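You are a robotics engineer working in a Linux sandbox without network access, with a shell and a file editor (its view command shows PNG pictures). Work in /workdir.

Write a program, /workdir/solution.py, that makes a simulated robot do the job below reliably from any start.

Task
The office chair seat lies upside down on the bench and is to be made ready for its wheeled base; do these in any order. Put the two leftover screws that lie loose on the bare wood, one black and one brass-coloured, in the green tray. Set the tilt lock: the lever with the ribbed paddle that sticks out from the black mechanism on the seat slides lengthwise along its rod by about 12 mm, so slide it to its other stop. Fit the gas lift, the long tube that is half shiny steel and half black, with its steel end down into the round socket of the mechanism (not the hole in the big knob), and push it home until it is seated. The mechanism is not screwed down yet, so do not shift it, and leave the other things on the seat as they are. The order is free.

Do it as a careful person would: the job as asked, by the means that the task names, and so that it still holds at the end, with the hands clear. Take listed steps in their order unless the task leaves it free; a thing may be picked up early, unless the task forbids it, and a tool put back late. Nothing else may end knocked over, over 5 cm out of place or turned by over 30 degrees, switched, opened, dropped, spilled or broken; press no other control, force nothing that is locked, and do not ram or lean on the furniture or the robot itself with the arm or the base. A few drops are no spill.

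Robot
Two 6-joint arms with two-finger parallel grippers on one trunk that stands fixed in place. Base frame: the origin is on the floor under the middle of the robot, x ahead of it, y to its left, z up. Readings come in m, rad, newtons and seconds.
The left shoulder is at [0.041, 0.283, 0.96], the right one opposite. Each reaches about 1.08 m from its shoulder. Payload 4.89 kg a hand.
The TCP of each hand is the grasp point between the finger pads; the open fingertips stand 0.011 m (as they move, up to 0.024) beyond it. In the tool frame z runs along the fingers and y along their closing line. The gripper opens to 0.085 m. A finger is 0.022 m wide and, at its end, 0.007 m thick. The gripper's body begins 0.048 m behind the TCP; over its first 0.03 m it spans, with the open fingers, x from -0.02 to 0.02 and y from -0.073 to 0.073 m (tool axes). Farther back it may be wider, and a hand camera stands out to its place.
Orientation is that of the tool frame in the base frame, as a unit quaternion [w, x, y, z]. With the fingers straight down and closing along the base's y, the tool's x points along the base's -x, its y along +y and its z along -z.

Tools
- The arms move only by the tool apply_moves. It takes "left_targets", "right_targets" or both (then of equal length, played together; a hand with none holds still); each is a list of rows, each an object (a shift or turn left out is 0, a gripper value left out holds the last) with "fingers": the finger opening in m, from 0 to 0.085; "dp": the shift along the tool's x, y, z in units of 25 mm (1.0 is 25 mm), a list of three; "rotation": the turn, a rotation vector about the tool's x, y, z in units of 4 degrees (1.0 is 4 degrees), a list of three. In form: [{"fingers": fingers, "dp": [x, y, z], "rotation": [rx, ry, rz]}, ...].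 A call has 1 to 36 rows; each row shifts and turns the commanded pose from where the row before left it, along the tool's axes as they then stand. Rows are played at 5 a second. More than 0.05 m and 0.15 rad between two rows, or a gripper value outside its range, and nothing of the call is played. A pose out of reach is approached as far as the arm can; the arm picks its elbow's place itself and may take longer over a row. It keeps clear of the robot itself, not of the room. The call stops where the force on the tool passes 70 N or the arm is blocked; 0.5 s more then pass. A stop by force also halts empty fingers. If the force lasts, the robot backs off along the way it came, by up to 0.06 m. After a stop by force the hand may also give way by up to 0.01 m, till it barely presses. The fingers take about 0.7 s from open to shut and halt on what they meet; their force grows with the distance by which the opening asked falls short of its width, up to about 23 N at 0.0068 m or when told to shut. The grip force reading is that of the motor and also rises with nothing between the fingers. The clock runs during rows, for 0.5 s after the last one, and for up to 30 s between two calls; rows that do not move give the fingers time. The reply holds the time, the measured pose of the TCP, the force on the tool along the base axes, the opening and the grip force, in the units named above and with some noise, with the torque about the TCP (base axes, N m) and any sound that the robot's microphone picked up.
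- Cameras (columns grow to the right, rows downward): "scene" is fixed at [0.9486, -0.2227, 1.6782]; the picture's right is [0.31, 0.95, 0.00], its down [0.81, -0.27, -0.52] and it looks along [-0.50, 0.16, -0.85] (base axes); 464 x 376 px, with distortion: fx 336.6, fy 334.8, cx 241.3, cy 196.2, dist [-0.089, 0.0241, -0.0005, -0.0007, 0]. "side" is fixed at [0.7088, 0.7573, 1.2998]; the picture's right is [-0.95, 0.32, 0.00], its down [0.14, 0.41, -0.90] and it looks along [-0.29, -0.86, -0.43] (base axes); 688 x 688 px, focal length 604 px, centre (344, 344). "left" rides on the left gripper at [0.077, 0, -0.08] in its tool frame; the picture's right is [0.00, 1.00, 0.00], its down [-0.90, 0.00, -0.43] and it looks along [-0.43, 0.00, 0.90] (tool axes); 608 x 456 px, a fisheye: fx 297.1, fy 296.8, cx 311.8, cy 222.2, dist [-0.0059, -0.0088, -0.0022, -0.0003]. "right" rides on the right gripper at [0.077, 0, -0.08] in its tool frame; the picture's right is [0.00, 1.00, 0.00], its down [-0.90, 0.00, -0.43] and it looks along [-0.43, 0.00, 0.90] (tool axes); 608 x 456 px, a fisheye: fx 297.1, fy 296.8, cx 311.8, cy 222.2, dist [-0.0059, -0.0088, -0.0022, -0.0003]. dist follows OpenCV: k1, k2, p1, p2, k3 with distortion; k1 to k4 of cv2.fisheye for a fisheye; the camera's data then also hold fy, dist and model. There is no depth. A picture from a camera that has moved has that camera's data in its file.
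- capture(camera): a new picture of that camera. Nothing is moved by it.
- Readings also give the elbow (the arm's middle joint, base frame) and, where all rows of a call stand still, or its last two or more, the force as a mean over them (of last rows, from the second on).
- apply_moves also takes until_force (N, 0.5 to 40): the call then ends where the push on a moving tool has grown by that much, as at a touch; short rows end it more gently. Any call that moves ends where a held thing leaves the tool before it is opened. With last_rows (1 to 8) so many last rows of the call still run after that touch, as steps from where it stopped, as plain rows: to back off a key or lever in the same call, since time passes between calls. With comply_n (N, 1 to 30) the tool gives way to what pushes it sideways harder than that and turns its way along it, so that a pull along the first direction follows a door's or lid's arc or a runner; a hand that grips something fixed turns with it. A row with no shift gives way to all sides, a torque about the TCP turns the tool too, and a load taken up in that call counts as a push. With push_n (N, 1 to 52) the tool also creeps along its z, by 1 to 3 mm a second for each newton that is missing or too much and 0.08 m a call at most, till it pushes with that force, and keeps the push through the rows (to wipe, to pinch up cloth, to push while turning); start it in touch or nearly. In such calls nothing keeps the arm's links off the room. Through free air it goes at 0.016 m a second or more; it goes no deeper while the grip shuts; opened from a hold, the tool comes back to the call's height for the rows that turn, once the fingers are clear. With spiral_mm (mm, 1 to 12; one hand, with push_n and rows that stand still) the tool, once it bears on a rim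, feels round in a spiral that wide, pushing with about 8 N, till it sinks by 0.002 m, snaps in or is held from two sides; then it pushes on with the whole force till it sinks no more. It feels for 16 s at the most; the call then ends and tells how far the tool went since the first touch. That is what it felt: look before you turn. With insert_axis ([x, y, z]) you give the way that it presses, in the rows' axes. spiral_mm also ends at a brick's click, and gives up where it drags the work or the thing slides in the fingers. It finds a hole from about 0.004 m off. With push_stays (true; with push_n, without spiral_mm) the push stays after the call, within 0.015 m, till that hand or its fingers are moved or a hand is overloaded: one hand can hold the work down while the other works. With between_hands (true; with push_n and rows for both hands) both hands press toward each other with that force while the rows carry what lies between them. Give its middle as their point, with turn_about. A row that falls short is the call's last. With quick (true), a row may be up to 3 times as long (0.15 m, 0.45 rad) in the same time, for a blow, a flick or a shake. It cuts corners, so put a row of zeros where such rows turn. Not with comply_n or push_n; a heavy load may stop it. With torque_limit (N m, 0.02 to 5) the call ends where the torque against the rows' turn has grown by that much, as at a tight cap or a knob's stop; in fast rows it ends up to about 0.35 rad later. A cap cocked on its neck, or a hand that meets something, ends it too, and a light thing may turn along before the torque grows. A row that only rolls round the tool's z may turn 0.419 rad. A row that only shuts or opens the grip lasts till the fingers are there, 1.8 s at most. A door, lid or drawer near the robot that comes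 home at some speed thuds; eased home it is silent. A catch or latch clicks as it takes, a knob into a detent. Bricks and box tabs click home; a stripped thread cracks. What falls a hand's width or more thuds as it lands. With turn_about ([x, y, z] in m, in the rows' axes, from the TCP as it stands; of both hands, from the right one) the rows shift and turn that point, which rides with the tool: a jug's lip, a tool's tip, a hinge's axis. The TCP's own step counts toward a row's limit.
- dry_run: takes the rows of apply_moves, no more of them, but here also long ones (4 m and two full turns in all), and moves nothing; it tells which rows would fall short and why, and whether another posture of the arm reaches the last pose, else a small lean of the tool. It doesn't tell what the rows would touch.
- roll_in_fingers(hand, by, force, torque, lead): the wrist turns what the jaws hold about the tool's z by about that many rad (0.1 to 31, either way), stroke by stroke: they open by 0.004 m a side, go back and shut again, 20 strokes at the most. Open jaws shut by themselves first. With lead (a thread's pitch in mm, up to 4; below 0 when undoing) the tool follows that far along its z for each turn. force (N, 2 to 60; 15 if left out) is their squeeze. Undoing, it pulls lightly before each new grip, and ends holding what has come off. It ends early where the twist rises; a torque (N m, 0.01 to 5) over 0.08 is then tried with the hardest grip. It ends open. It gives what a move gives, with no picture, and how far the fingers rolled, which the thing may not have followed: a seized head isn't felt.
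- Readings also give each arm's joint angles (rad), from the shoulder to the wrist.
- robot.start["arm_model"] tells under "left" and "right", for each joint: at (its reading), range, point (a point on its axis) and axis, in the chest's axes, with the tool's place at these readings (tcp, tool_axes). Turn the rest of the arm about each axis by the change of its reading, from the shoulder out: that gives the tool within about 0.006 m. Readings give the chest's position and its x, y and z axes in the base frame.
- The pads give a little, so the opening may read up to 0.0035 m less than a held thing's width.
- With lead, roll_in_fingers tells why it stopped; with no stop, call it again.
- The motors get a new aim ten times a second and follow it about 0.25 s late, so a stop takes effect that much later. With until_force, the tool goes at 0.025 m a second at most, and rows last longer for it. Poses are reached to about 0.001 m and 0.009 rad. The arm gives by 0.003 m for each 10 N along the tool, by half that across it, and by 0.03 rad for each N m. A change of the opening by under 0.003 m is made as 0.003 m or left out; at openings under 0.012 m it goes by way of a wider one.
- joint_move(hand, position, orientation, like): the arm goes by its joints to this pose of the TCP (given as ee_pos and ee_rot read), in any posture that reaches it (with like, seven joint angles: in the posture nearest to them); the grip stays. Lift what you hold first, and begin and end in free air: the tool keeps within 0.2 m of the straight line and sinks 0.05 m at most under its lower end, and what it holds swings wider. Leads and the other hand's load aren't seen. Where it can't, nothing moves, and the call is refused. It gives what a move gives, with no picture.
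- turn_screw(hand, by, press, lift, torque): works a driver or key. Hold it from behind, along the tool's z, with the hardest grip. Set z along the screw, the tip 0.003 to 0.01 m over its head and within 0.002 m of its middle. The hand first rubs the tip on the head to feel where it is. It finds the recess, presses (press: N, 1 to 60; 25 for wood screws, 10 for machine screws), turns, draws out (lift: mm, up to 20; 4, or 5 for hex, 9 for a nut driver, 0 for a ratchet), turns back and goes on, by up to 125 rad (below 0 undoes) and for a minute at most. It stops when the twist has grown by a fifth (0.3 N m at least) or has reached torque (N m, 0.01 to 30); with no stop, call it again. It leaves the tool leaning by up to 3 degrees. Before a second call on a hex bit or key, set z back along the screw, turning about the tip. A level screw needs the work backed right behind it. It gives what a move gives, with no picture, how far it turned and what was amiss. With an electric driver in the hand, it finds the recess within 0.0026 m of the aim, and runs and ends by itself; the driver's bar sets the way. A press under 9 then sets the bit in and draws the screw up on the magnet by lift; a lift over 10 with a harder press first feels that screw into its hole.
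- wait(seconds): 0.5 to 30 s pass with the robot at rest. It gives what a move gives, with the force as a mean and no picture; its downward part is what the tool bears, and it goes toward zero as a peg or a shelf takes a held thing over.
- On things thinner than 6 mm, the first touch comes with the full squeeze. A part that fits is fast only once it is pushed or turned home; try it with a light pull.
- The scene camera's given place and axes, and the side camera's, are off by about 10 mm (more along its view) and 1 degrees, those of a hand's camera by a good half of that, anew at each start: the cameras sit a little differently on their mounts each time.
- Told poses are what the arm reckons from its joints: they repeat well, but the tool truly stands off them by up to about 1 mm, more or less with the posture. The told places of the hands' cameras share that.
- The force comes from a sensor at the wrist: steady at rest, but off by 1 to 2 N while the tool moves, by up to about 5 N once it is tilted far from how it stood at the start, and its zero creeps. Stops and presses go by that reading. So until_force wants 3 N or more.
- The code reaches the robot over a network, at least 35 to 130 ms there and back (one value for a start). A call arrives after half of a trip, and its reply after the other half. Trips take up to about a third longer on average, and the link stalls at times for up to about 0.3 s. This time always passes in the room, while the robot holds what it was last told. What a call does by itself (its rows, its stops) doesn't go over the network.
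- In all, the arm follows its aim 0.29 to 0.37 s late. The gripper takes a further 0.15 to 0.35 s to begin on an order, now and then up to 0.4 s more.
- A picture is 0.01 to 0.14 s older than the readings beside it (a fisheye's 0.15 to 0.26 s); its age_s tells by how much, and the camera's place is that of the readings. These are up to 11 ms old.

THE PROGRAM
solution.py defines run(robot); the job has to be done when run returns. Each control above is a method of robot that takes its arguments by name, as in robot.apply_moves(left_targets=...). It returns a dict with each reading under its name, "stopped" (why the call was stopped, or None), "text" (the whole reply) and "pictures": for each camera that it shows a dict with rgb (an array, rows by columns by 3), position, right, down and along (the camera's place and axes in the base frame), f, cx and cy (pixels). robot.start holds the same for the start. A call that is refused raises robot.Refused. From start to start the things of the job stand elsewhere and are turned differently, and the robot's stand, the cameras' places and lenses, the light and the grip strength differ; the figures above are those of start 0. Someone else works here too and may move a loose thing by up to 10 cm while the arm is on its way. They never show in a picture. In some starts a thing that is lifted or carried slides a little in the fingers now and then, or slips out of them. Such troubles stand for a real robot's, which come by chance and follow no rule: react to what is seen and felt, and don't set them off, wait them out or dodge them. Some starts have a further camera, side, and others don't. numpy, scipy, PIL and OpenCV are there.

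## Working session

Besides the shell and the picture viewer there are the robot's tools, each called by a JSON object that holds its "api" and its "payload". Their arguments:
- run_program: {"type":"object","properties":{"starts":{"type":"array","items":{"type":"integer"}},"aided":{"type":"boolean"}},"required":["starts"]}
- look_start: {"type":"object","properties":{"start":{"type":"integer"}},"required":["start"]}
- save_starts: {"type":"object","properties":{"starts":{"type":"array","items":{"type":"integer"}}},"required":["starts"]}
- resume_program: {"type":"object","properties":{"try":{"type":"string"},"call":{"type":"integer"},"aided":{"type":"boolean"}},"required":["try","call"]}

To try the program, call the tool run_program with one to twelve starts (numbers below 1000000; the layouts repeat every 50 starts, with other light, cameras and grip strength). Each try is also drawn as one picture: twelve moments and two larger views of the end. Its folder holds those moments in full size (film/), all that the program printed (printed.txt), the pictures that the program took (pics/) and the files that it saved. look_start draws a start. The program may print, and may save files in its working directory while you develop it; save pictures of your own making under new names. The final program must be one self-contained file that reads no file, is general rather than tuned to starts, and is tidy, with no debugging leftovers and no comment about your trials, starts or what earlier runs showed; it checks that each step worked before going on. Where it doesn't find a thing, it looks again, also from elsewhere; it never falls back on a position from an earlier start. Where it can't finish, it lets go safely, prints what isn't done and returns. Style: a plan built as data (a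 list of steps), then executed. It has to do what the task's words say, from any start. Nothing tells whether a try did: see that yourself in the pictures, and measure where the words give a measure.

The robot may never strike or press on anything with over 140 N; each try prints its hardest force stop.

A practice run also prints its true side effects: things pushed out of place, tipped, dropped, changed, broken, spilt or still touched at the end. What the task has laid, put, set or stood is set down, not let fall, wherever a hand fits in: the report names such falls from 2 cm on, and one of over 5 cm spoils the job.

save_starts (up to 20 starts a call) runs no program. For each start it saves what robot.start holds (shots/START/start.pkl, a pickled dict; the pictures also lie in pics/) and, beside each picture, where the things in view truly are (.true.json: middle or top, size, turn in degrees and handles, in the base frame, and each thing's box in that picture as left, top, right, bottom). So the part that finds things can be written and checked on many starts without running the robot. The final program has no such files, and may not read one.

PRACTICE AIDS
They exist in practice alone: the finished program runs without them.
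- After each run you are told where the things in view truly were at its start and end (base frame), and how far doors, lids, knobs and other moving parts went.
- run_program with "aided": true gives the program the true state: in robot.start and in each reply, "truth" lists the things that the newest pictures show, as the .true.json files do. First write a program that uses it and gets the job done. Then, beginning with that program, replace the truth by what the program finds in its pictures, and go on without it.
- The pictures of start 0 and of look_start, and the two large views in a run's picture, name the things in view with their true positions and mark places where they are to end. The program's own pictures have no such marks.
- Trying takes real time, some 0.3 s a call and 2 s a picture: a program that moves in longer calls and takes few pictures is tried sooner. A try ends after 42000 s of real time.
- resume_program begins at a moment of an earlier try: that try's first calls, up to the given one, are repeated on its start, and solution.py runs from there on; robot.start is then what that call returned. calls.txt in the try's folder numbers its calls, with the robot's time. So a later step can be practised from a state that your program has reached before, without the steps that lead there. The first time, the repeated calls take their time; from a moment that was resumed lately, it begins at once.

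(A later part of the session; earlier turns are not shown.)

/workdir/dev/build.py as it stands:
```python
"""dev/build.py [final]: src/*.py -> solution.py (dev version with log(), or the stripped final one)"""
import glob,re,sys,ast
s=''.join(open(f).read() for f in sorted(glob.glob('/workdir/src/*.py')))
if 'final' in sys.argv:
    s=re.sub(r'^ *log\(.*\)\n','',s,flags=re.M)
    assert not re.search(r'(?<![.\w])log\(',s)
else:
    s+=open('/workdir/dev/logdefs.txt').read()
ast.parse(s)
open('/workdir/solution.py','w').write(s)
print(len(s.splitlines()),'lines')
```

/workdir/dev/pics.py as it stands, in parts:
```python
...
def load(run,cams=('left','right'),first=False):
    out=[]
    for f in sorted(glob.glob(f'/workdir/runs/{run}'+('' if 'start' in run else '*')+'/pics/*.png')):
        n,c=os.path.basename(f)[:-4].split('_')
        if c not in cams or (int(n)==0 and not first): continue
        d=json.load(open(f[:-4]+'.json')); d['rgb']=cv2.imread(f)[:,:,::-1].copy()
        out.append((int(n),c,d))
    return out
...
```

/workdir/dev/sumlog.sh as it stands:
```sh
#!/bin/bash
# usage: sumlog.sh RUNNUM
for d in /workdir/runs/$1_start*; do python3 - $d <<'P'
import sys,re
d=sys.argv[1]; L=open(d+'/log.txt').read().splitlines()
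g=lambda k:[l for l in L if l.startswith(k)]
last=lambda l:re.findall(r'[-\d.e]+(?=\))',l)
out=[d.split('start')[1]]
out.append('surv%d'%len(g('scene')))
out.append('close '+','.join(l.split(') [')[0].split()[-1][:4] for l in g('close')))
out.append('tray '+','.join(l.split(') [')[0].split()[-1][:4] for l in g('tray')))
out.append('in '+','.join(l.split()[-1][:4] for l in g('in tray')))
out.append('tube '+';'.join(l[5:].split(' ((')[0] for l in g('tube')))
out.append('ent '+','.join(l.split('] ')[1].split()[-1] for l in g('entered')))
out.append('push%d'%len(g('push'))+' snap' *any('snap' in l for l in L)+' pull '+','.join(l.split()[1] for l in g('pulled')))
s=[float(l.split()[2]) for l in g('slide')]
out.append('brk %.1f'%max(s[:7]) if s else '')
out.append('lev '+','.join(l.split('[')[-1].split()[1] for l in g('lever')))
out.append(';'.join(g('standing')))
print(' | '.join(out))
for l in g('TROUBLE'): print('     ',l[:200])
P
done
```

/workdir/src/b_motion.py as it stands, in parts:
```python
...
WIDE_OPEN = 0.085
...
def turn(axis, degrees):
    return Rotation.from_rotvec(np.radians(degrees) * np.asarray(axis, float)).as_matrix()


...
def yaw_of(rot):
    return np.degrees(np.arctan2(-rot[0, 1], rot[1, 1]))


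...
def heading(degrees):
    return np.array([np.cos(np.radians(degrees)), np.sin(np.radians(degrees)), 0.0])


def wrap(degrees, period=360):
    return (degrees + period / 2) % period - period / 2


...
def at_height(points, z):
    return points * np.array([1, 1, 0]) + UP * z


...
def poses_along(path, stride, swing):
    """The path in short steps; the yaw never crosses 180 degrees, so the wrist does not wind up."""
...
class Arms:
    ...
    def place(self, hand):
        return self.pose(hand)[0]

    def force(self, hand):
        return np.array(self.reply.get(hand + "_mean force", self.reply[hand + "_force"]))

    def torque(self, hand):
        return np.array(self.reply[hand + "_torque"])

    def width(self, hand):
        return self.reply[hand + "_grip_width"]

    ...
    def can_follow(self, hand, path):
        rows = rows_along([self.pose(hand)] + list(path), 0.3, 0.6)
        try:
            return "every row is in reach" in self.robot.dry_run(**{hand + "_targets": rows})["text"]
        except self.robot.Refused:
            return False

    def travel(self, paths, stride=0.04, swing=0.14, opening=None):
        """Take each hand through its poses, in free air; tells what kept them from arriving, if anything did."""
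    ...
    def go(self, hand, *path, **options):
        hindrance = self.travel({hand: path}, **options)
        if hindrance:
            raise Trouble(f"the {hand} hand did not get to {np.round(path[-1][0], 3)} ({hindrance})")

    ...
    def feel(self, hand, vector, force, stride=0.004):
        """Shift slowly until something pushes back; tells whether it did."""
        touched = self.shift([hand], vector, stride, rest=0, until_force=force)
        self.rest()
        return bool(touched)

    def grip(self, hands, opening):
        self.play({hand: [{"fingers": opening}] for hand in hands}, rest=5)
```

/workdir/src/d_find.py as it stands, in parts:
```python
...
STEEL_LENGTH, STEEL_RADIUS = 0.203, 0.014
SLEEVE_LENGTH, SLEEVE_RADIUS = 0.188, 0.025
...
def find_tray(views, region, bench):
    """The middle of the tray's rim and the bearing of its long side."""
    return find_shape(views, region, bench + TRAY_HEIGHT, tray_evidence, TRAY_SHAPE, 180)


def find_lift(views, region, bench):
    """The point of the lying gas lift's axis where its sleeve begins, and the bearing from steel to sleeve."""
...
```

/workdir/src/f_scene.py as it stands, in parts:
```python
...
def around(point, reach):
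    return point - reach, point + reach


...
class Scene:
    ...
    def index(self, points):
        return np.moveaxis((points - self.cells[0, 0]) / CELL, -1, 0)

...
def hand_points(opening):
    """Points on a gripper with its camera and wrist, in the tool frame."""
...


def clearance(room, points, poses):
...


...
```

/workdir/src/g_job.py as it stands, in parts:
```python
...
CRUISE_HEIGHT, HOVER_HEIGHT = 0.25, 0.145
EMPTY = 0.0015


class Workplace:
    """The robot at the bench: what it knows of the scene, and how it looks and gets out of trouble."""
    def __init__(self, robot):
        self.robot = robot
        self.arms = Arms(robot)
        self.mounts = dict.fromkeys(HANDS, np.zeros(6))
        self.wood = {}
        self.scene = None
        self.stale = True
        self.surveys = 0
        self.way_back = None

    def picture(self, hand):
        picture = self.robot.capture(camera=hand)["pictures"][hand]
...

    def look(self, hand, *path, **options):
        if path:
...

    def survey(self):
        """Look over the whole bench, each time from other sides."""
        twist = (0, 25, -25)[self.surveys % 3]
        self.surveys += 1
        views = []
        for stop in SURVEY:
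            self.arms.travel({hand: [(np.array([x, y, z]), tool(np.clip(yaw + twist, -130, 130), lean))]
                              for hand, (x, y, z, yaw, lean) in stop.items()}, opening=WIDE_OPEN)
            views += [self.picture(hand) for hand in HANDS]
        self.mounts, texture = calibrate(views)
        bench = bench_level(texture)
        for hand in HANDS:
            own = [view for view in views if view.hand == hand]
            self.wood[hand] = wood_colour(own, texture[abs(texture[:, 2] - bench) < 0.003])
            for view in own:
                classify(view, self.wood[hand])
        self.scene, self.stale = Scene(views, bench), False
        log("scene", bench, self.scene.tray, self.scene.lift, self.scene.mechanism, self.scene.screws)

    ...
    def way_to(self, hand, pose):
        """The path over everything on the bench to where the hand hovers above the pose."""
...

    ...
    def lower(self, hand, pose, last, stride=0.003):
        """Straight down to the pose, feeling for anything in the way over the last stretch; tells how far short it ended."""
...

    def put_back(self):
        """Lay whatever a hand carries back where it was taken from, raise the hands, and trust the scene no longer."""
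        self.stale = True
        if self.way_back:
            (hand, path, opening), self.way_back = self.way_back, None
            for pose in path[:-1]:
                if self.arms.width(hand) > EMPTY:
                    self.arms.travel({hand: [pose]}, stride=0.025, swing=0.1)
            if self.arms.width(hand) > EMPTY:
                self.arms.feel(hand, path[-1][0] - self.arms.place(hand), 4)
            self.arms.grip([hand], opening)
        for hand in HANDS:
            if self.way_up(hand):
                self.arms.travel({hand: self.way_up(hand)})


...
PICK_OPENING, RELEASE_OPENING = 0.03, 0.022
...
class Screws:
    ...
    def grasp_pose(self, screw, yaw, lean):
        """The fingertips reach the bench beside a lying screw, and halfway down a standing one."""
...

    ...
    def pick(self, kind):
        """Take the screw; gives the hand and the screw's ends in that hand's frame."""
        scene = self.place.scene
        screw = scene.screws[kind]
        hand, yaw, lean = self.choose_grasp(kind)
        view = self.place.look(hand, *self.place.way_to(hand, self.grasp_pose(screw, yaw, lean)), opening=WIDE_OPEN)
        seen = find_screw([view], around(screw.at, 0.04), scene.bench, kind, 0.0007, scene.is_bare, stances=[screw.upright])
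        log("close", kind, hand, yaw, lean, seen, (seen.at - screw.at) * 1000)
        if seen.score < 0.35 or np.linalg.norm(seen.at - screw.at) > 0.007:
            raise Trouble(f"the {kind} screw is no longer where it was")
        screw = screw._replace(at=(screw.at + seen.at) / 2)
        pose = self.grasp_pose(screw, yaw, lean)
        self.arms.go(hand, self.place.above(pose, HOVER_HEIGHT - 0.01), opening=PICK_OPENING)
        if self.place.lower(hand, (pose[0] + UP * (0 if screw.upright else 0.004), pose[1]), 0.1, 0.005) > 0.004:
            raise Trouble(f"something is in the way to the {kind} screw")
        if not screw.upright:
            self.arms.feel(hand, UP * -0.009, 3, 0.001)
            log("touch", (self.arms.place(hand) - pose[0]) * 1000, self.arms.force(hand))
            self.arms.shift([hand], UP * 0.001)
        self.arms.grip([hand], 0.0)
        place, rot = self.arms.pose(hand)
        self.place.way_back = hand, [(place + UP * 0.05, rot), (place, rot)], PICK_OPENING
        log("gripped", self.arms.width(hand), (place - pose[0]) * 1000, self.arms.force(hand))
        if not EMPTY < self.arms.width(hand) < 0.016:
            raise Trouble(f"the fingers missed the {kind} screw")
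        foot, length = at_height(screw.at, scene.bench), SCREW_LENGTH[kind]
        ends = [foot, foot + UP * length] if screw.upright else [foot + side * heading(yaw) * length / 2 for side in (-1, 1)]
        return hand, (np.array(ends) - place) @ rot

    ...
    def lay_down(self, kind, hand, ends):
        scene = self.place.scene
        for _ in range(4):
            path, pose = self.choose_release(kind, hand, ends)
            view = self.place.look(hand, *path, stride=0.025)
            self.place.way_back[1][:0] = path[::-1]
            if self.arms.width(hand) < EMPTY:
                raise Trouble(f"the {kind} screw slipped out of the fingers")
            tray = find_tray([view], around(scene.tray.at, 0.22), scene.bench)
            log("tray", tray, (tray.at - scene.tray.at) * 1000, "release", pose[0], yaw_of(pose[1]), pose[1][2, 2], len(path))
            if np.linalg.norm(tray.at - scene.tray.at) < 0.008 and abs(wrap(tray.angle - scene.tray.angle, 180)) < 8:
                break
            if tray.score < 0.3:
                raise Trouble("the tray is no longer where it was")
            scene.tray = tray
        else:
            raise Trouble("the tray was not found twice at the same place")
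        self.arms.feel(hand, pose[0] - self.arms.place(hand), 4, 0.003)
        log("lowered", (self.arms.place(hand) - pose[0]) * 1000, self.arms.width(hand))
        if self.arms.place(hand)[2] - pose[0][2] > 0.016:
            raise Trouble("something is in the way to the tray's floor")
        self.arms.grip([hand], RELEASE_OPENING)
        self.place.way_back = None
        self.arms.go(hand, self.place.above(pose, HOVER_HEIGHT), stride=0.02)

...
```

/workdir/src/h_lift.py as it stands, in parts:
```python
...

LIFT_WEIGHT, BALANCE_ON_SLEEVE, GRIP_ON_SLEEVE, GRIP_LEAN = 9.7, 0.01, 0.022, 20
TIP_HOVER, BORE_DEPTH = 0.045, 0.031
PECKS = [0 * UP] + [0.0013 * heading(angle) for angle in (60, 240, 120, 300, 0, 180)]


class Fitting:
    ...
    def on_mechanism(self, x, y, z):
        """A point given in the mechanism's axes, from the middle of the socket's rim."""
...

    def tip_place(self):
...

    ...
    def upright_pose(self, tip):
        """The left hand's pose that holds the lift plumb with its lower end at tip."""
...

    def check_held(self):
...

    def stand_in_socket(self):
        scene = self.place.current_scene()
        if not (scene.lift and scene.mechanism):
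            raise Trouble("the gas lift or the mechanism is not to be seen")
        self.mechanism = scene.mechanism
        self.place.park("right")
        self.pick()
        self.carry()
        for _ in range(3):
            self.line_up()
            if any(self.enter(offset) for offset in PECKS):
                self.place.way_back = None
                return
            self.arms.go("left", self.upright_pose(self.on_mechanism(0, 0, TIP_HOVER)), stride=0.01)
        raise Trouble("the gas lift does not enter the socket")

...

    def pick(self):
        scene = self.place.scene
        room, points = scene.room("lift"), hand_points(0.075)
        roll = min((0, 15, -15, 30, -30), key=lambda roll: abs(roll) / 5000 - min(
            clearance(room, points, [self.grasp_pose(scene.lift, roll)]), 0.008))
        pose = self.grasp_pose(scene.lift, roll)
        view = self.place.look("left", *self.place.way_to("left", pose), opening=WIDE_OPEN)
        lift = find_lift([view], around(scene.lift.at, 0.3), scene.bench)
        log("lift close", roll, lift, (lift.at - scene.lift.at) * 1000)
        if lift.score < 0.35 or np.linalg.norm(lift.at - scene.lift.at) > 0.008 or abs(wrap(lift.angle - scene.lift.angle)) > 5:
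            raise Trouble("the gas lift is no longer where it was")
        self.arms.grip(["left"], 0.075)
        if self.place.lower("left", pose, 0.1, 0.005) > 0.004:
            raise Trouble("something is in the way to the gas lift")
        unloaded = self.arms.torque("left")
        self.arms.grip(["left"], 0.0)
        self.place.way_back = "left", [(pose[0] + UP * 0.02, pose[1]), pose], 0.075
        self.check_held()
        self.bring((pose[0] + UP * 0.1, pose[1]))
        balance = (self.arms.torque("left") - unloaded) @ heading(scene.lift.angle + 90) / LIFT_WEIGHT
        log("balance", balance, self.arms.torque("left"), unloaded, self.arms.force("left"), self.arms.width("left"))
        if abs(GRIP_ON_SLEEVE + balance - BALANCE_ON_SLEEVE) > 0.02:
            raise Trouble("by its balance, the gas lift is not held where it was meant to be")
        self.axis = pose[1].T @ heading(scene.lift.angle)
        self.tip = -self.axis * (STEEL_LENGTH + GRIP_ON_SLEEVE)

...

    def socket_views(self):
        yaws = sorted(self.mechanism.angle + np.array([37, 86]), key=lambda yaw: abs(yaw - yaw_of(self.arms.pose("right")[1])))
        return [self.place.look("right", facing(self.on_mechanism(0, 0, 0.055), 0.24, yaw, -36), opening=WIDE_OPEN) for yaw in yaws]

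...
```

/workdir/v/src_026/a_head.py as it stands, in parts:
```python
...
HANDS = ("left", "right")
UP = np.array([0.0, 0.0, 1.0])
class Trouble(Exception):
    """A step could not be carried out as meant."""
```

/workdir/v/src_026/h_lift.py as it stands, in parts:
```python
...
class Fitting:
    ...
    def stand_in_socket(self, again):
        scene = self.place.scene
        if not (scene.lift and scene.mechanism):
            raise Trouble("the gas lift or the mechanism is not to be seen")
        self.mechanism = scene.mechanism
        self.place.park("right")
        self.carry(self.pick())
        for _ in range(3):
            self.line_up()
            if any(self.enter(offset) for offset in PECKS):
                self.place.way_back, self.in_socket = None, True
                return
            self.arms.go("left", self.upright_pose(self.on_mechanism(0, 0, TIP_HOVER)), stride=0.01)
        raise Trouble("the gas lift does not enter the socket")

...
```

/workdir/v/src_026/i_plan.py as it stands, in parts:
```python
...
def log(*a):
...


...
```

```bash
cd /workdir; cp solution.py v/sol_027.py; dev/sumlog.sh 027 | cut -c1-330; echo; grep -h "^balance" runs/027_*/log.txt | cut -c1-140; echo; sed -n '/== stand the gas/,$p' runs/027_start18/log.txt | cut -c1-260 | head -24; grep -h "^stopped:.*left the tool" runs/027_*/log.txt | cut -c1-260
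```

```text
12 | surv1 | close 0.87,0.83 | tray 0.60,0.54 | in 0.89,0.88 | tube [2.716 0.482 2] [-0.0032 0.0051 1] 0.4548 | ent -31.33 | push0 snap pull -16.18 | brk 5.5 | lev -6.799,5.534 | standing [0.0086 0.0146 0.9999] 0.5264
13 | surv1 | close 0.89,0.79 | tray 0.61,0.49 | in 0.87,0.89 | tube [4.039 -1.74 -2.999] [-0.0174 0.0055 0.9998] 0.442 | ent -31.46 | push0 snap pull -14.78 | brk 5.9 | lev -6.276,5.958 | standing [0.0079 0.0122 0.9999] 0.4806
14 | surv1 | close 0.87,0.71 | tray 0.59,0.70 | in 0.87,0.88 | tube [2.343 -1.778 3] [-0.0039 0.0141 0.9999] 0.4243 | ent -29.98 | push0 snap pull -13.85 | brk 7.0 | lev -7.513,4.76 | standing [0.0091 0.0199 0.9998] 0.4591
15 | surv1 | close 0.86,0.74 | tray 0.68,0.36 | in 0.86,0.88 | tube [3.277 1.568 0.499] [-0.0073 0.0049 1] 0.572 | ent -31.8 | push0 snap pull -15.54 | brk 7.4 | lev -6.242,6.5 | standing [0.0039 0.012 0.9999] 0.5089
16 | surv1 | close 0.88,0.75 | tray 0.47,0.32 | in 0.86,0.90 | tube [1.291 0.5985 2.5] [-0.0007 -0.0053 1] 0.4111 | ent -29.91 | push0 snap pull -13.42 | brk 7.3 | lev -5.78,6.883 | standing [0.0058 0.0134 0.9999] 0.448
17 | surv1 | close 0.85,0.66 | tray 0.59,0.49 | in 0.87,0.89 | tube [2.564 -0.3546 3.5] [-0.0041 0 1] 0.4529 | ent -30.03 | push0 snap pull -15.55 | brk 6.5 | lev -6.985,5.671 | standing [0.0087 0.0144 0.9999] 0.4186
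18 | surv7 | close 0.86,0.84 | tray 0.48,0.54 | in 0.87,0.88 | tube  | ent  | push0 pull  |  | lev  | 
      TROUBLE Trouble the left hand did not get to [0.612 0.265 0.876] (stopped in row 7 (left hand): the held thing left the tool; the commanded pose is now the measured one)
      TROUBLE Trouble the left hand did not get to [0.741 0.265 1.149] (stopped in row 24 (left hand): the held thing left the tool; the commanded pose is now the measured one)
      TROUBLE Trouble the gas lift or the mechanism is not to be seen
      TROUBLE Trouble the gas lift or the mechanism is not to be seen
      TROUBLE Trouble the gas lift or the mechanism is not to be seen
      TROUBLE Trouble the gas lift or the mechanism is not to be seen
      TROUBLE Trouble the gas lift or the mechanism is not to be seen
19 | surv3 | close 0.85,0.82,0.85,0.82 | tray 0.60,0.58 | in 0.85,0.88 | tube [0.3812 -0.2229 -2] [-0.0022 -0.0015 1] 0.5023 | ent -30.2 | push0 snap pull -14.92 | brk 6.4 | lev -5.65,6.744 | standing [0.0081 0.0176 0.9998] 0.3998
      TROUBLE Trouble the right hand did not get to [ 0.26  -0.193  0.812] (stopped in row 11 (right hand): the held thing left the tool; the commanded pose is now the measured one)
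      TROUBLE Trouble the right hand did not get to [ 0.259 -0.193  0.812] (stopped in row 5 (right hand): the held thing left the tool; the commanded pose is now the measured one)
20 | surv1 | close 0.85,0.74 | tray 0.50,0.73 | in 0.90,0.87 | tube [0.3629 1.193 1.5] [-0.0011 -0.0079 1] 0.4787 | ent -30 | push0 snap pull -13.91 | brk 6.4 | lev -4.905,7.508 | standing [0.0011 0.0079 1] 0.5639
21 | surv1 | close 0.84,0.80 | tray 0.63,0.71 | in 0.89,0.87 | tube [2.24 0.1937 2.5] [-0.0146 -0.0017 0.9999] 0.4509 | ent -30.31 | push0 snap pull -14.91 | brk 6.5 | lev -6.703,5.797 | standing [0.0069 0.0157 0.9999] 0.4983
22 | surv1 | close 0.81,0.82 | tray 0.71,0.54 | in 0.84,0.88 | tube [2.386 0.9782 2.5] [-0.0068 -0.0041 1] 0.4206 | ent -31.53 | push0 snap pull -15.18 | brk 6.9 | lev -6.333,6.263 | standing [0.0091 0.0172 0.9998] 0.4164
23 | surv1 | close 0.85,0.83 | tray 0.70,0.52 | in 0.85,0.88 | tube [1.867 0.4949 3.5] [-0.0044 -0.0029 1] 0.5342 | ent -30.81 | push0 snap pull -13.56 | brk 7.4 | lev -6.746,5.763 | standing [0.0058 0.0135 0.9999] 0.5113

balance -0.01128 [-0.03 -0.09 -0.01] [0.01 0.02 0] [-0.14 0.32 -8.65] 0.0504
balance -0.00106 [-0.02 0.05 -0.04] [-0.04 0.06 0] [1.03 0.07 -9.6] 0.0504
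balance -0.01031 [-0.05 -0.2 -0.01] [-0.05 -0.1 0] [-0.7 0.15 -9] 0.0506
balance 0.001031 [-0.04 -0.04 0.01] [-0.04 -0.05 0.02] [-0.08 0.45 -8.8] 0.0504
balance 0.003179 [-0.08 -0.17 0.03] [-0.02 -0.2 0.01] [-0.77 0.48 -8.83] 0.0503
balance -0.005097 [0.01 -0.04 -0.01] [0.05 0.01 0] [0.03 -0.12 -9.3] 0.0504
balance 0.004447 [-0.09 -0.05 0.02] [-0.02 -0.09 0.03] [0.11 0.68 -9.17] 0.0505
balance 0.001175 [-0.2 -0.04 0.08] [-0.1 -0.05 0.04] [-0.18 1.01 -8.97] 0.0506
balance -0.01025 [0.04 -0.04 -0.03] [0.08 0.06 0] [-0.05 -0.16 -9.02] 0.0504
balance -0.009407 [0.09 -0.15 -0.02] [0 -0.06 0.04] [0.07 -0.58 -8.18] 0.0504
balance 0.0001008 [-0.15 -0.05 0.08] [-0.08 -0.05 0.07] [0.08 0.99 -9.47] 0.0503
balance -0.004123 [-0.08 -0.18 0.01] [-0.08 -0.14 0.03] [-0.77 0.56 -8.41] 0.0505

== stand the gas lift in the socket
lift close 0 ([0.591 0.265 0.776] -8.882e-16 0.5877) [0.5 0.5 0]
heard: thud
stopped: stopped in row 7 (left hand): the held thing left the tool; the commanded pose is now the measured one 142.8 [0.6118 0.2652 0.8761] [0.4506 -0.5194 1.08] 0 0.0851
TROUBLE Trouble the left hand did not get to [0.612 0.265 0.876] (stopped in row 7 (left hand): the held thing left the tool; the commanded pose is now the measured one)
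== stand the gas lift in the socket
scene 0.7511 ([0.326 -0.0235 0.7761] 140 0.7886) ([0.5825 0.322 0.7761] 2.6 0.7492) ([0.8695 -0.0545 0.8791] -4 0.9952) {black:None brass:None}
lift close 0 ([0.583 0.3225 0.7761] 1.8 0.5756) [0.5007 0.4529 0]
balance 0.004447 [-0.09 -0.05 0.02] [-0.02 -0.09 0.03] [0.11 0.68 -9.17] 0.0505
heard: thud
stopped: stopped in row 24 (left hand): the held thing left the tool; the commanded pose is now the measured one 215.4 [0.7417 0.2657 1.149] [0.4506 -0.52 1.078] 0.0251 0.0851
heard: thud, thud
TROUBLE Trouble the left hand did not get to [0.741 0.265 1.149] (stopped in row 24 (left hand): the held thing left the tool; the commanded pose is now the measured one)
== stand the gas lift in the socket
scene 0.7515 ([0.327 -0.022 0.7765] 140.8 0.798) None ([0.8695 -0.053 0.8795] -5 0.9925) {black:None brass:None}
TROUBLE Trouble the gas lift or the mechanism is not to be seen
== stand the gas lift in the socket
scene 0.7507 ([0.3255 -0.0235 0.7757] 140.8 0.7948) None ([0.8695 -0.0545 0.8787] -5 0.9932) {black:None brass:None}
TROUBLE Trouble the gas lift or the mechanism is not to be seen
== stand the gas lift in the socket
scene 0.7511 ([0.3245 -0.0235 0.7761] 140 0.7865) None ([0.8695 -0.053 0.8791] -3 0.9902) {black:None brass:None}
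TROUBLE Trouble the gas lift or the mechanism is not to be seen
== stand the gas lift in the socket
scene 0.751 ([0.327 -0.022 0.776] 140.8 0.7976) None ([0.8695 -0.053 0.879] -4 0.9938) {black:None brass:None}
stopped: stopped in row 7 (left hand): the held thing left the tool; the commanded pose is now the measured one 142.8 [0.6118 0.2652 0.8761] [0.4506 -0.5194 1.08] 0 0.0851
stopped: stopped in row 24 (left hand): the held thing left the tool; the commanded pose is now the measured one 215.4 [0.7417 0.2657 1.149] [0.4506 -0.52 1.078] 0.0251 0.0851
stopped: stopped in row 11 (right hand): the held thing left the tool; the commanded pose is now the measured one 65 [0.45 0.5198 1.079] [0.2791 -0.1723 0.8102] 0.0851 0
stopped: stopped in row 5 (right hand): the held thing left the tool; the commanded pose is now the measured one 134.9 [0.4504 0.5196 1.08] [0.3166 -0.1429 0.8115] 0.0851 0
```

View /workdir/runs/027_start18/film.png

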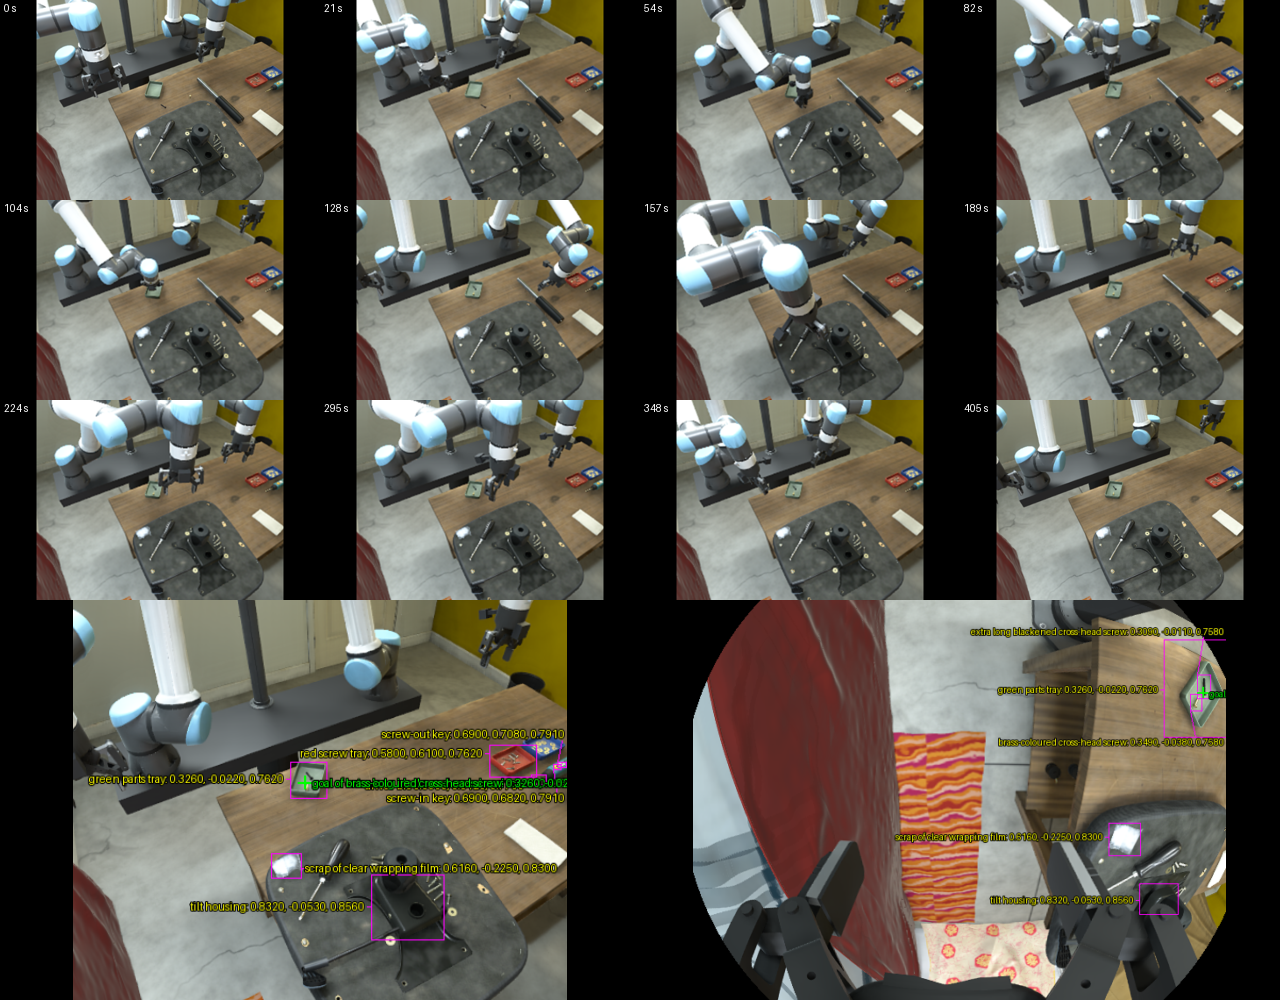

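```bash
cd /workdir && for s in 20 17; do echo "== $s"; sed -n '/== slide the tilt/,$p' runs/027_start$s/log.txt | cut -c1-110 | awk '/^slide/{printf "%s:%s ",$2,$3; next} {print}'; done
```

```text
== 20
== slide the tilt lock
lever ([0.8669 -0.2553 0.8654] 83.71 0.4647) [0.7984 -4.905 0.369]
press 0.003 5.13 0.0298
press 0.003 10.41 0.0298
press 0.001836 13.65 0.0299
rod 0.0076 [-0.0184 -1.101 -0.0791] [0.59 -0.11 0.44]
0.1:3.2 0.3:5.2 0.4:6.4 2.6:5.3 4.5:3.4 5.4:3.5 6.8:3.2 8.1:2.4 8.3:2.6 10.6:0.4 heard: click
11.8:-0.7 12:1.6 12:4.1 12:5.2 12:7.5 press -0.003 7.24 0.03028
press -0.002896 3.51 0.03028
press -0.001404 -0.04 0.03029
lever ([0.8674 -0.2429 0.8653] 84.04 0.3668) [1.357 7.508 0.2714]
== let go of the gas lift
standing [0.0011 0.0079 1] 0.5639
== take the right hand away
== take the left hand away
== 17
== slide the tilt lock
lever ([0.8648 -0.2066 0.868] 83.67 0.4591) [5.705 -6.985 2.171]
press 0.003 6.56 0.02922
press 0.003 11.07 0.02951
press 0.001572 12.9 0.02959
press 0.00084 14.55 0.02968
rod 0.008 [0.1188 0.2102 0.7874] [2.04 -0.34 0.53]
0.1:2.6 0.3:5.2 1:6.5 3.4:3.8 4.5:3.4 5.9:3.2 6.2:3.1 7.7:3.3 8.4:3.4 10.6:0.2 heard: click
11.8:-0.7 11.9:-1.4 12:2.4 12.1:5.8 12.1:8.3 press -0.003 9.28 0.03007
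press -0.003 3.83 0.03007
press -0.001532 0.4 0.03009
lever ([0.8648 -0.1939 0.8676] 83.03 0.4155) [5.638 5.671 1.753]
== let go of the gas lift
press -0.000624 1.75 0.0301
press -0.0007 0.01 0.0301
standing [0.0087 0.0144 0.9999] 0.4186
== take the right hand away
== take the left hand away
```

```bash
cd /workdir && tail -5 runs/027_start20/calls.txt; cat > solution.py <<'E'
def run(robot):
    for cam in ("scene", "right", "left"):
        r = robot.capture(camera=cam)
        t = r.get("truth") or []
        t = t.get("things", t) if isinstance(t, dict) else t
        for x in t:
            if "lever" in str(x) or "tilt housing" in str(x):
                print(cam, str(x)[:420])
E
grep -n "capture" runs/027_start20/calls.txt | tail -4; python3 - <<'E'
import json,glob
for f in sorted(glob.glob('/workdir/shots/20/pics/*.true.json')):
    for t in json.load(open(f))['things']:
        if 'lever' in t['name']: print(f[-22:],str(t)[:330])
E
```

```text
132 253.6 s capture
133 256.3 s apply_moves
134 256.3 s capture
135 260.8 s apply_moves
136 265.1 s apply_moves
100:100 200.2 s capture
128:128 244.5 s capture
132:132 253.6 s capture
134:134 256.3 s capture
ics/000_left.true.json {'name': 'height lever', 'centre': [0.874, -0.265, 0.87], 'handles': [[0.891, -0.299, 0.896]], 'moves': 'turns', 'axis': [0.08, 1.0, -0.03], 'pivot': [0.867, -0.259, 0.865], 'now': -0.0, 'shut_open': [0.0, 25.0], 'box': [91, 302, 154, 360]}
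cs/000_right.true.json {'name': 'height lever', 'centre': [0.874, -0.265, 0.87], 'handles': [[0.891, -0.299, 0.896]], 'moves': 'turns', 'axis': [0.08, 1.0, -0.03], 'pivot': [0.867, -0.259, 0.865], 'now': -0.0, 'shut_open': [0.0, 25.0], 'box': [360, 338, 440, 403]}
cs/000_scene.true.json {'name': 'height lever', 'centre': [0.874, -0.265, 0.87], 'handles': [[0.891, -0.299, 0.896]], 'moves': 'turns', 'axis': [0.08, 1.0, -0.03], 'pivot': [0.867, -0.259, 0.865], 'now': -0.0, 'shut_open': [0.0, 25.0], 'box': [259, 288, 348, 363]}
ics/000_side.true.json {'name': 'height lever', 'centre': [0.874, -0.265, 0.87], 'handles': [[0.891, -0.299, 0.896]], 'moves': 'turns', 'axis': [0.08, 1.0, -0.03], 'pivot': [0.867, -0.259, 0.865], 'now': -0.0, 'shut_open': [0.0, 25.0], 'box': [86, 306, 115, 369]}
```

{"api": "resume_program", "payload": {"try": "027_start20", "call": 136, "aided": true}}

```text
start 20: the program ran to its end; ended at 265 s after 3 calls; force stops 0; side effects: none; picture: runs/028_start20/film.png
truly, at the start (base frame, m): extra long blackened cross-head screw middle [0.465, -0.035, 0.754], turned -90.0 degrees; green parts tray middle [0.452, -0.184, 0.762], turned -6.0 degrees; brass-coloured cross-head screw middle [0.315, -0.102, 0.764], turned 148.0 degrees; tilt housing middle [0.832, -0.053, 0.856], turned to -0.0 degrees (shut 0.0, open 14.0); scrap of clear wrapping film middle [0.616, -0.225, 0.83], its own corners [[0.596, -0.188, 0.825], [0.586, -0.257, 0.825], [0.635, -0.259, 0.825], [0.644, -0.201, 0.825]], 87% lying open; cross-head screw middle [0.665, -0.265, 0.815], turned -90.0 degrees; long cross-head screw middle [0.706, -0.008, 0.829], turned -37.0 degrees; cross-head screw middle [0.799, -0.274, 0.815], turned -90.0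 degrees; tilt tension knob middle [0.79, -0.047, 0.911], turned to 360.0 degrees (shut 0.0, open 1080.0); black screwdriver middle [0.693, -0.17, 0.838], turned -147.0 degrees; cross-head screw middle [0.704, -0.031, 0.829], turned -62.0 degrees; cross-head screw middle [0.715, -0.037, 0.829], turned -78.0 degrees; cross-head screw middle [0.758, 0.14, 0.815], turned -90.0 degrees; gas lift middle [0.535, 0.266, 0.775], turned 90.0 degrees; washer middle [0.719, -0.049, 0.826], turned -90.0 degrees; height lever middle [0.874, -0.265, 0.87], turned to -0.0 degrees (shut 0.0, open 25.0)
truly, at the end (base frame, m): extra long blackened cross-head screw middle [0.431, -0.182, 0.758], turned -78.0 degrees; green parts tray middle [0.452, -0.184, 0.762], turned -6.0 degrees; brass-coloured cross-head screw middle [0.47, -0.178, 0.759], turned -113.0 degrees; tilt housing middle [0.832, -0.052, 0.856], turned to -0.0 degrees (shut 0.0, open 14.0); cross-head screw middle [0.574, 0.574, 0.758], turned 174.0 degrees; cross-head screw middle [0.563, 0.6, 0.758], turned -82.0 degrees; cross-head screw middle [0.568, 0.624, 0.758], turned -126.0 degrees; red screw tray middle [0.58, 0.61, 0.762], turned -90.0 degrees; cross-head screw middle [0.601, 0.577, 0.758], turned -54.0 degrees; cross-head screw middle [0.563, 0.642, 0.758], turned -114.0 degrees; cross-head screw middle [0.592, 0.618, 0.758], turned 140.0 degrees; driver bit middle [0.69, 0.612, 0.77], turned to 0.0 degrees (shut 0.0, open 360.0); washer middle [0.568, 0.729, 0.755], turned -90.0 degrees; washer middle [0.592, 0.728, 0.755], turned -90.0 degrees; washer middle [0.563, 0.756, 0.755], turned -90.0 degrees; washer middle [0.585, 0.751, 0.755], turned -90.0 degrees
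truly, parts that move: tilt housing turns from 0 (shut) to 14 (open) degrees: -0 at the start, -0 to -0 on the way, -0 at the end; tilt tension knob turns from 0 (shut) to 1080 (open) degrees: 360 at the start, 360 to 360 on the way, 360 at the end; height lever turns from 0 (shut) to 25 (open) degrees: -0 at the start, -0 to -0 on the way, -0 at the end; gas lift sleeve turns from 0 (shut) to 360 (open) degrees: 0 at the start, -0.1 to 0 on the way, -0 at the end; driver bit turns from 0 (shut) to 360 (open) degrees: 0 at the start, 0 to 0 on the way, 0 at the end; screw-in key slides from 0 (shut) to 3 (open) mm: -0 at the start, -0 to -0 on the way, -0 at the end; screw-out key slides from 0 (shut) to 3 (open) mm: -0 at the start, -0 to -0 on the way, -0 at the end; right rear armrest thread slides from 0 (shut) to 0 (open) mm: -0 at the start, -0 to -0 on the way, -0 at the end
scene {'name': 'tilt housing', 'centre': [0.832, -0.052, 0.856], 'moves': 'turns', 'axis': [0.06, 1.0, 0.0], 'pivot': [0.849, -0.051, 0.853], 'now': -0.0, 'shut_open': [0.0, 14.0]}
right {'name': 'tilt housing', 'centre': [0.832, -0.052, 0.856], 'moves': 'turns', 'axis': [0.06, 1.0, 0.0], 'pivot': [0.849, -0.051, 0.853], 'now': -0.0, 'shut_open': [0.0, 14.0]}
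left {'name': 'tilt housing', 'centre': [0.832, -0.052, 0.856], 'moves': 'turns', 'axis': [0.06, 1.0, 0.0], 'pivot': [0.849, -0.051, 0.853], 'now': -0.0, 'shut_open': [0.0, 14.0]}
```

```bash
cd /workdir && cat solution.py
```

```text
def run(robot):
    for cam in ("scene", "right", "left"):
        r = robot.capture(camera=cam)
        t = r.get("truth") or []
        t = t.get("things", t) if isinstance(t, dict) else t
        for x in t:
            if "lever" in str(x) or "tilt housing" in str(x):
                print(cam, str(x)[:420])
```

{"api": "resume_program", "payload": {"try": "027_start20", "call": 132, "aided": true}}

```text
start 20: the program ran to its end; ended at 254 s after 3 calls; force stops 0; side effects: none; picture: runs/029_start20/film.png
truly, at the start (base frame, m): extra long blackened cross-head screw middle [0.465, -0.035, 0.754], turned -90.0 degrees; green parts tray middle [0.452, -0.184, 0.762], turned -6.0 degrees; brass-coloured cross-head screw middle [0.315, -0.102, 0.764], turned 148.0 degrees; tilt housing middle [0.832, -0.053, 0.856], turned to -0.0 degrees (shut 0.0, open 14.0); scrap of clear wrapping film middle [0.616, -0.225, 0.83], its own corners [[0.596, -0.188, 0.825], [0.586, -0.257, 0.825], [0.635, -0.259, 0.825], [0.644, -0.201, 0.825]], 87% lying open; cross-head screw middle [0.665, -0.265, 0.815], turned -90.0 degrees; long cross-head screw middle [0.706, -0.008, 0.829], turned -37.0 degrees; cross-head screw middle [0.799, -0.274, 0.815], turned -90.0 degrees; tilt tension knob middle [0.79, -0.047, 0.911], turned to 360.0 degrees (shut 0.0, open 1080.0); black screwdriver middle [0.693, -0.17, 0.838], turned -147.0 degrees; cross-head screw middle [0.704, -0.031, 0.829], turned -62.0 degrees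; cross-head screw middle [0.715, -0.037, 0.829], turned -78.0 degrees; cross-head screw middle [0.758, 0.14, 0.815], turned -90.0 degrees; gas lift middle [0.535, 0.266, 0.775], turned 90.0 degrees; washer middle [0.719, -0.049, 0.826], turned -90.0 degrees; height lever middle [0.874, -0.265, 0.87], turned to -0.0 degrees (shut 0.0, open 25.0)
truly, at the end (base frame, m): extra long blackened cross-head screw middle [0.431, -0.182, 0.758], turned -78.0 degrees; green parts tray middle [0.452, -0.184, 0.762], turned -6.0 degrees; brass-coloured cross-head screw middle [0.47, -0.178, 0.759], turned -113.0 degrees; tilt lock slide of the height lever middle [0.892, 0.003, 0.861], slid to 0.012 (shut 0.0, open 0.012); tilt housing middle [0.832, -0.052, 0.856], turned to -0.0 degrees (shut 0.0, open 14.0); gas lift middle [0.869, -0.052, 0.992], turned 64.0 degrees; gas lift sleeve middle [0.869, -0.052, 1.136], turned to -0.0 degrees (shut 0.0, open 360.0); sliding end of the gas lift middle [0.869, -0.052, 1.186], slid to 0.001 (shut 0.0, open 0.085); tilt tension knob middle [0.789, -0.046, 0.911], turned to 360.0 degrees (shut 0.0, open 1080.0); height lever middle [0.875, -0.252, 0.87], turned to -0.0 degrees (shut 0.0, open 25.0); washer middle [0.883, -0.121, 0.826], turned -90.0 degrees; tilt mechanism middle [0.86, -0.052, 0.847], turned -93.0 degrees; cross-head screw middle [0.799, -0.274, 0.815], turned -90.0 degrees; chair seat middle [0.82, -0.06, 0.787], turned -90.0 degrees; rear right plate thread middle [0.966, -0.147, 0.79], slid to -0.0 (shut 0.0, open 0.0); front right plate thread middle [0.745, -0.131, 0.79], slid to -0.0 (shut 0.0, open 0.0)
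truly, parts that move: tilt housing turns from 0 (shut) to 14 (open) degrees: -0 at the start, -0 to -0 on the way, -0 at the end; tilt tension knob turns from 0 (shut) to 1080 (open) degrees: 360 at the start, 360 to 360 on the way, 360 at the end; height lever turns from 0 (shut) to 25 (open) degrees: -0 at the start, -0 to -0 on the way, -0 at the end; gas lift sleeve turns from 0 (shut) to 360 (open) degrees: 0 at the start, -0.1 to 0 on the way, -0 at the end; driver bit turns from 0 (shut) to 360 (open) degrees: 0 at the start, 0 to 0 on the way, 0 at the end; screw-in key slides from 0 (shut) to 3 (open) mm: -0 at the start, -0 to -0 on the way, -0 at the end; screw-out key slides from 0 (shut) to 3 (open) mm: -0 at the start, -0 to -0 on the way, -0 at the end; right rear armrest thread slides from 0 (shut) to 0 (open) mm: -0 at the start, -0 to -0 on the way, -0 at the end
scene {'name': 'tilt housing', 'centre': [0.832, -0.052, 0.856], 'moves': 'turns', 'axis': [0.06, 1.0, 0.0], 'pivot': [0.849, -0.051, 0.853], 'now': -0.0, 'shut_open': [0.0, 14.0]}
scene {'name': 'height lever', 'centre': [0.875, -0.252, 0.87], 'handles': [[0.892, -0.286, 0.896]], 'moves': 'turns', 'axis': [0.08, 1.0, -0.03], 'pivot': [0.867, -0.246, 0.865], 'now': -0.0, 'shut_open': [0.0, 25.0]}
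right {'name': 'tilt housing', 'centre': [0.832, -0.052, 0.856], 'moves': 'turns', 'axis': [0.06, 1.0, 0.0], 'pivot': [0.849, -0.051, 0.853], 'now': -0.0, 'shut_open': [0.0, 14.0]}
right {'name': 'height lever', 'centre': [0.875, -0.252, 0.87], 'handles': [[0.892, -0.286, 0.896]], 'moves': 'turns', 'axis': [0.08, 1.0, -0.03], 'pivot': [0.867, -0.246, 0.865], 'now': -0.0, 'shut_open': [0.0, 25.0]}
left {'name': 'tilt lock slide of the height lever', 'centre': [0.892, 0.003, 0.861], 'handles': [[0.863, -0.267, 0.865]], 'moves': 'slides', 'axis': [0.06, 1.0, 0.0], 'now': 0.012, 'shut_open': [0.0, 0.012]}
left {'name': 'tilt housing', 'centre': [0.832, -0.052, 0.856], 'moves': 'turns', 'axis': [0.06, 1.0, 0.0], 'pivot': [0.849, -0.051, 0.853], 'now': -0.0, 'shut_open': [0.0, 14.0]}
left {'name': 'height lever', 'centre': [0.875, -0.252, 0.87], 'handles': [[0.892, -0.286, 0.896]], 'moves': 'turns', 'axis': [0.08, 1.0, -0.03], 'pivot': [0.867, -0.246, 0.865], 'now': -0.0, 'shut_open': [0.0, 25.0]}
```

```bash
cd /workdir && cat > dev/sub.py <<'E'
def sub(f,*pairs):
    p='/workdir/src/'+f; s=open(p).read()
    for a,b in pairs:
        assert s.count(a)==1,(f,a,s.count(a))
        s=s.replace(a,b)
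    open(p,'w').write(s)
def between(f,a,b,new):
    p='/workdir/src/'+f; s=open(p).read()
    i=s.index(a); j=s.index(b,i)
    open(p,'w').write(s[:i]+new+s[j:])
E
cp -r src v/src_027; dev/py - <<'E'
from sub import *
between('g_job.py','    def put_back(self):','        for hand in HANDS:\n            if self.way_up','''    def carry(self, path, **options):
        """Take the laden hand along the path, which then is part of its way back."""
        self.load.way_back[:0] = path[::-1]
        self.arms.go(self.load.hand, *path, stride=0.025, **options)

    def put_back(self):
        """Lay whatever a hand carries back where it was taken from, raise the hands, and trust the scene no longer."""
        self.stale = True
        if self.load:
            (hand, path, opening), self.load = self.load, None
            nearest = np.argmin([np.linalg.norm(place - self.arms.place(hand)) for place, _ in path])
            for pose in path[nearest:-1]:
                if self.arms.width(hand) > EMPTY:
                    self.arms.travel({hand: [pose]}, stride=0.025, swing=0.1)
            if self.arms.width(hand) > EMPTY:
                self.arms.feel(hand, path[-1][0] - self.arms.place(hand), 4)
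            self.arms.grip([hand], opening)
''')
sub('g_job.py',
('''EMPTY = 0.0015
''','''EMPTY = 0.0015

Load = namedtuple("Load", "hand way_back opening")
'''),
("        self.way_back = None\n\n    def picture","        self.load = None\n\n    def picture"),
("self.place.way_back = hand, [(place + UP * 0.05, rot), (place, rot)], PICK_OPENING","self.place.load = Load(hand, [(place, rot)], PICK_OPENING)"),
('''            view = self.place.look(hand, *path, stride=0.025)
            self.place.way_back[1][:0] = path[::-1]
''','''            self.place.carry(path)
'''),
("tray = find_tray([view], around(scene.tray.at, 0.22), scene.bench)","tray = find_tray([self.place.look(hand)], around(scene.tray.at, 0.22), scene.bench)"),
("        self.place.way_back = None\n","        self.place.load = None\n"))

sub('h_lift.py',
("TIP_HOVER, BORE_DEPTH = 0.045, 0.031\n","TIP_HOVER, BORE_DEPTH = 0.045, 0.031\nBESIDE_SEAT = (-0.15, 0.31, -0.01)\n"),
("        self.pick()\n        self.carry()\n","        self.carry(self.pick())\n"),
("self.place.way_back = None","self.place.load = None"))
between('h_lift.py','    def pick(self):','    def socket_views','''    def ways_upright(self, lift, grasp):
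        """Paths that stand the lift up with its lower end just over the strip of bench that it lay on, the best first."""
        axis = heading(lift.angle)
        start = lift.at - axis * STEEL_LENGTH
        nearest = np.clip((self.on_mechanism(*BESIDE_SEAT) - start) @ axis, 0, STEEL_LENGTH + 0.15)
        swing = yaw_of(self.upright_pose(start)[1]) - wrap(lift.angle)
        for slide, lateness in itertools.product((nearest, STEEL_LENGTH), (2, 1, 4)):
            shares = np.linspace(0.25, 1, 4)
            rots = [turn(UP, swing * share ** lateness) @ turn(heading(lift.angle - 90), 90 * share) @ grasp[1] for share in shares]
            yield [(start + axis * slide * share - rot @ self.tip, rot) for share, rot in zip(shares, rots)]

    def choose_grasp(self):
        """A grasp that the hand has room for, and a way to stand the lift up from it."""
        scene = self.place.scene
        room, hand = scene.room("lift"), hand_points(0.075)
        grasps = [self.grasp_pose(scene.lift, roll) for roll in (0, 15, -15, 30, -30)]
        for grasp in sorted(grasps, key=lambda grasp: -min(clearance(room, hand, [grasp]), 0.006)):
            self.axis = grasp[1].T @ heading(scene.lift.angle)
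            self.tip = -self.axis * (STEEL_LENGTH + GRIP_ON_SLEEVE)
            core = self.tip + np.linspace(0, STEEL_LENGTH + SLEEVE_LENGTH, 30)[:, None] * self.axis
            for path in self.ways_upright(scene.lift, grasp):
                poses = poses_along(path, 0.015, 0.1)
                if (clearance(room, core, poses) > STEEL_RADIUS and clearance(room, hand, poses) > 0.005
                        and self.arms.can_follow("left", self.place.way_to("left", grasp) + [grasp] + path)):
                    return grasp, path
        raise Trouble("there is no room to take the gas lift and stand it up")

    def pick(self):
        """Take the lift off the bench; gives the path that stands it up."""
        scene = self.place.scene
        pose, path = self.choose_grasp()
        view = self.place.look("left", *self.place.way_to("left", pose), opening=WIDE_OPEN)
        lift = find_lift([view], around(scene.lift.at, 0.3), scene.bench)
        log("lift close", lift, (lift.at - scene.lift.at) * 1000, [p for p, _ in path])
        if lift.score < 0.35 or np.linalg.norm(lift.at - scene.lift.at) > 0.008 or abs(wrap(lift.angle - scene.lift.angle)) > 5:
            raise Trouble("the gas lift is no longer where it was")
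        self.arms.grip(["left"], 0.075)
        if self.place.lower("left", pose, 0.1, 0.005) > 0.004:
            raise Trouble("something is in the way to the gas lift")
        unloaded = self.arms.torque("left")
        self.arms.grip(["left"], 0.0)
        self.place.load = Load("left", [pose], 0.075)
        self.check_held()
        self.bring([(pose[0] + UP * 0.015, pose[1])])
        balance = (self.arms.torque("left") - unloaded) @ heading(scene.lift.angle + 90) / LIFT_WEIGHT
        log("balance", balance, self.arms.torque("left"), unloaded, self.arms.force("left"), self.arms.width("left"))
        if abs(GRIP_ON_SLEEVE + balance - BALANCE_ON_SLEEVE) > 0.03:
            raise Trouble("by its balance, the gas lift is not held where it was meant to be")
        return path

    def bring(self, path):
        self.place.carry(path, swing=0.1)
        self.check_held()
        log("pic", self.place.picture("left").place, self.arms.force("left"))

    def carry(self, way_upright):
        """Stand the lift up, and bring it low over the seat to the socket, from the side that is free of the knob."""
        self.bring(way_upright)
        beside_seat = self.on_mechanism(*BESIDE_SEAT)
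        tips = [at_height(self.tip_place(), beside_seat[2]), beside_seat, self.on_mechanism(0, 0.12, TIP_HOVER)]
        self.bring([self.upright_pose(tip) for tip in tips])
        self.bring([self.upright_pose(self.on_mechanism(0, 0, TIP_HOVER))])

''')
sub('h_lift.py',("9.7, 0.01, 0.022, 20","9.7, 0.018, 0.022, 20"))
E
python3 dev/build.py
```

```text
1286 lines
```

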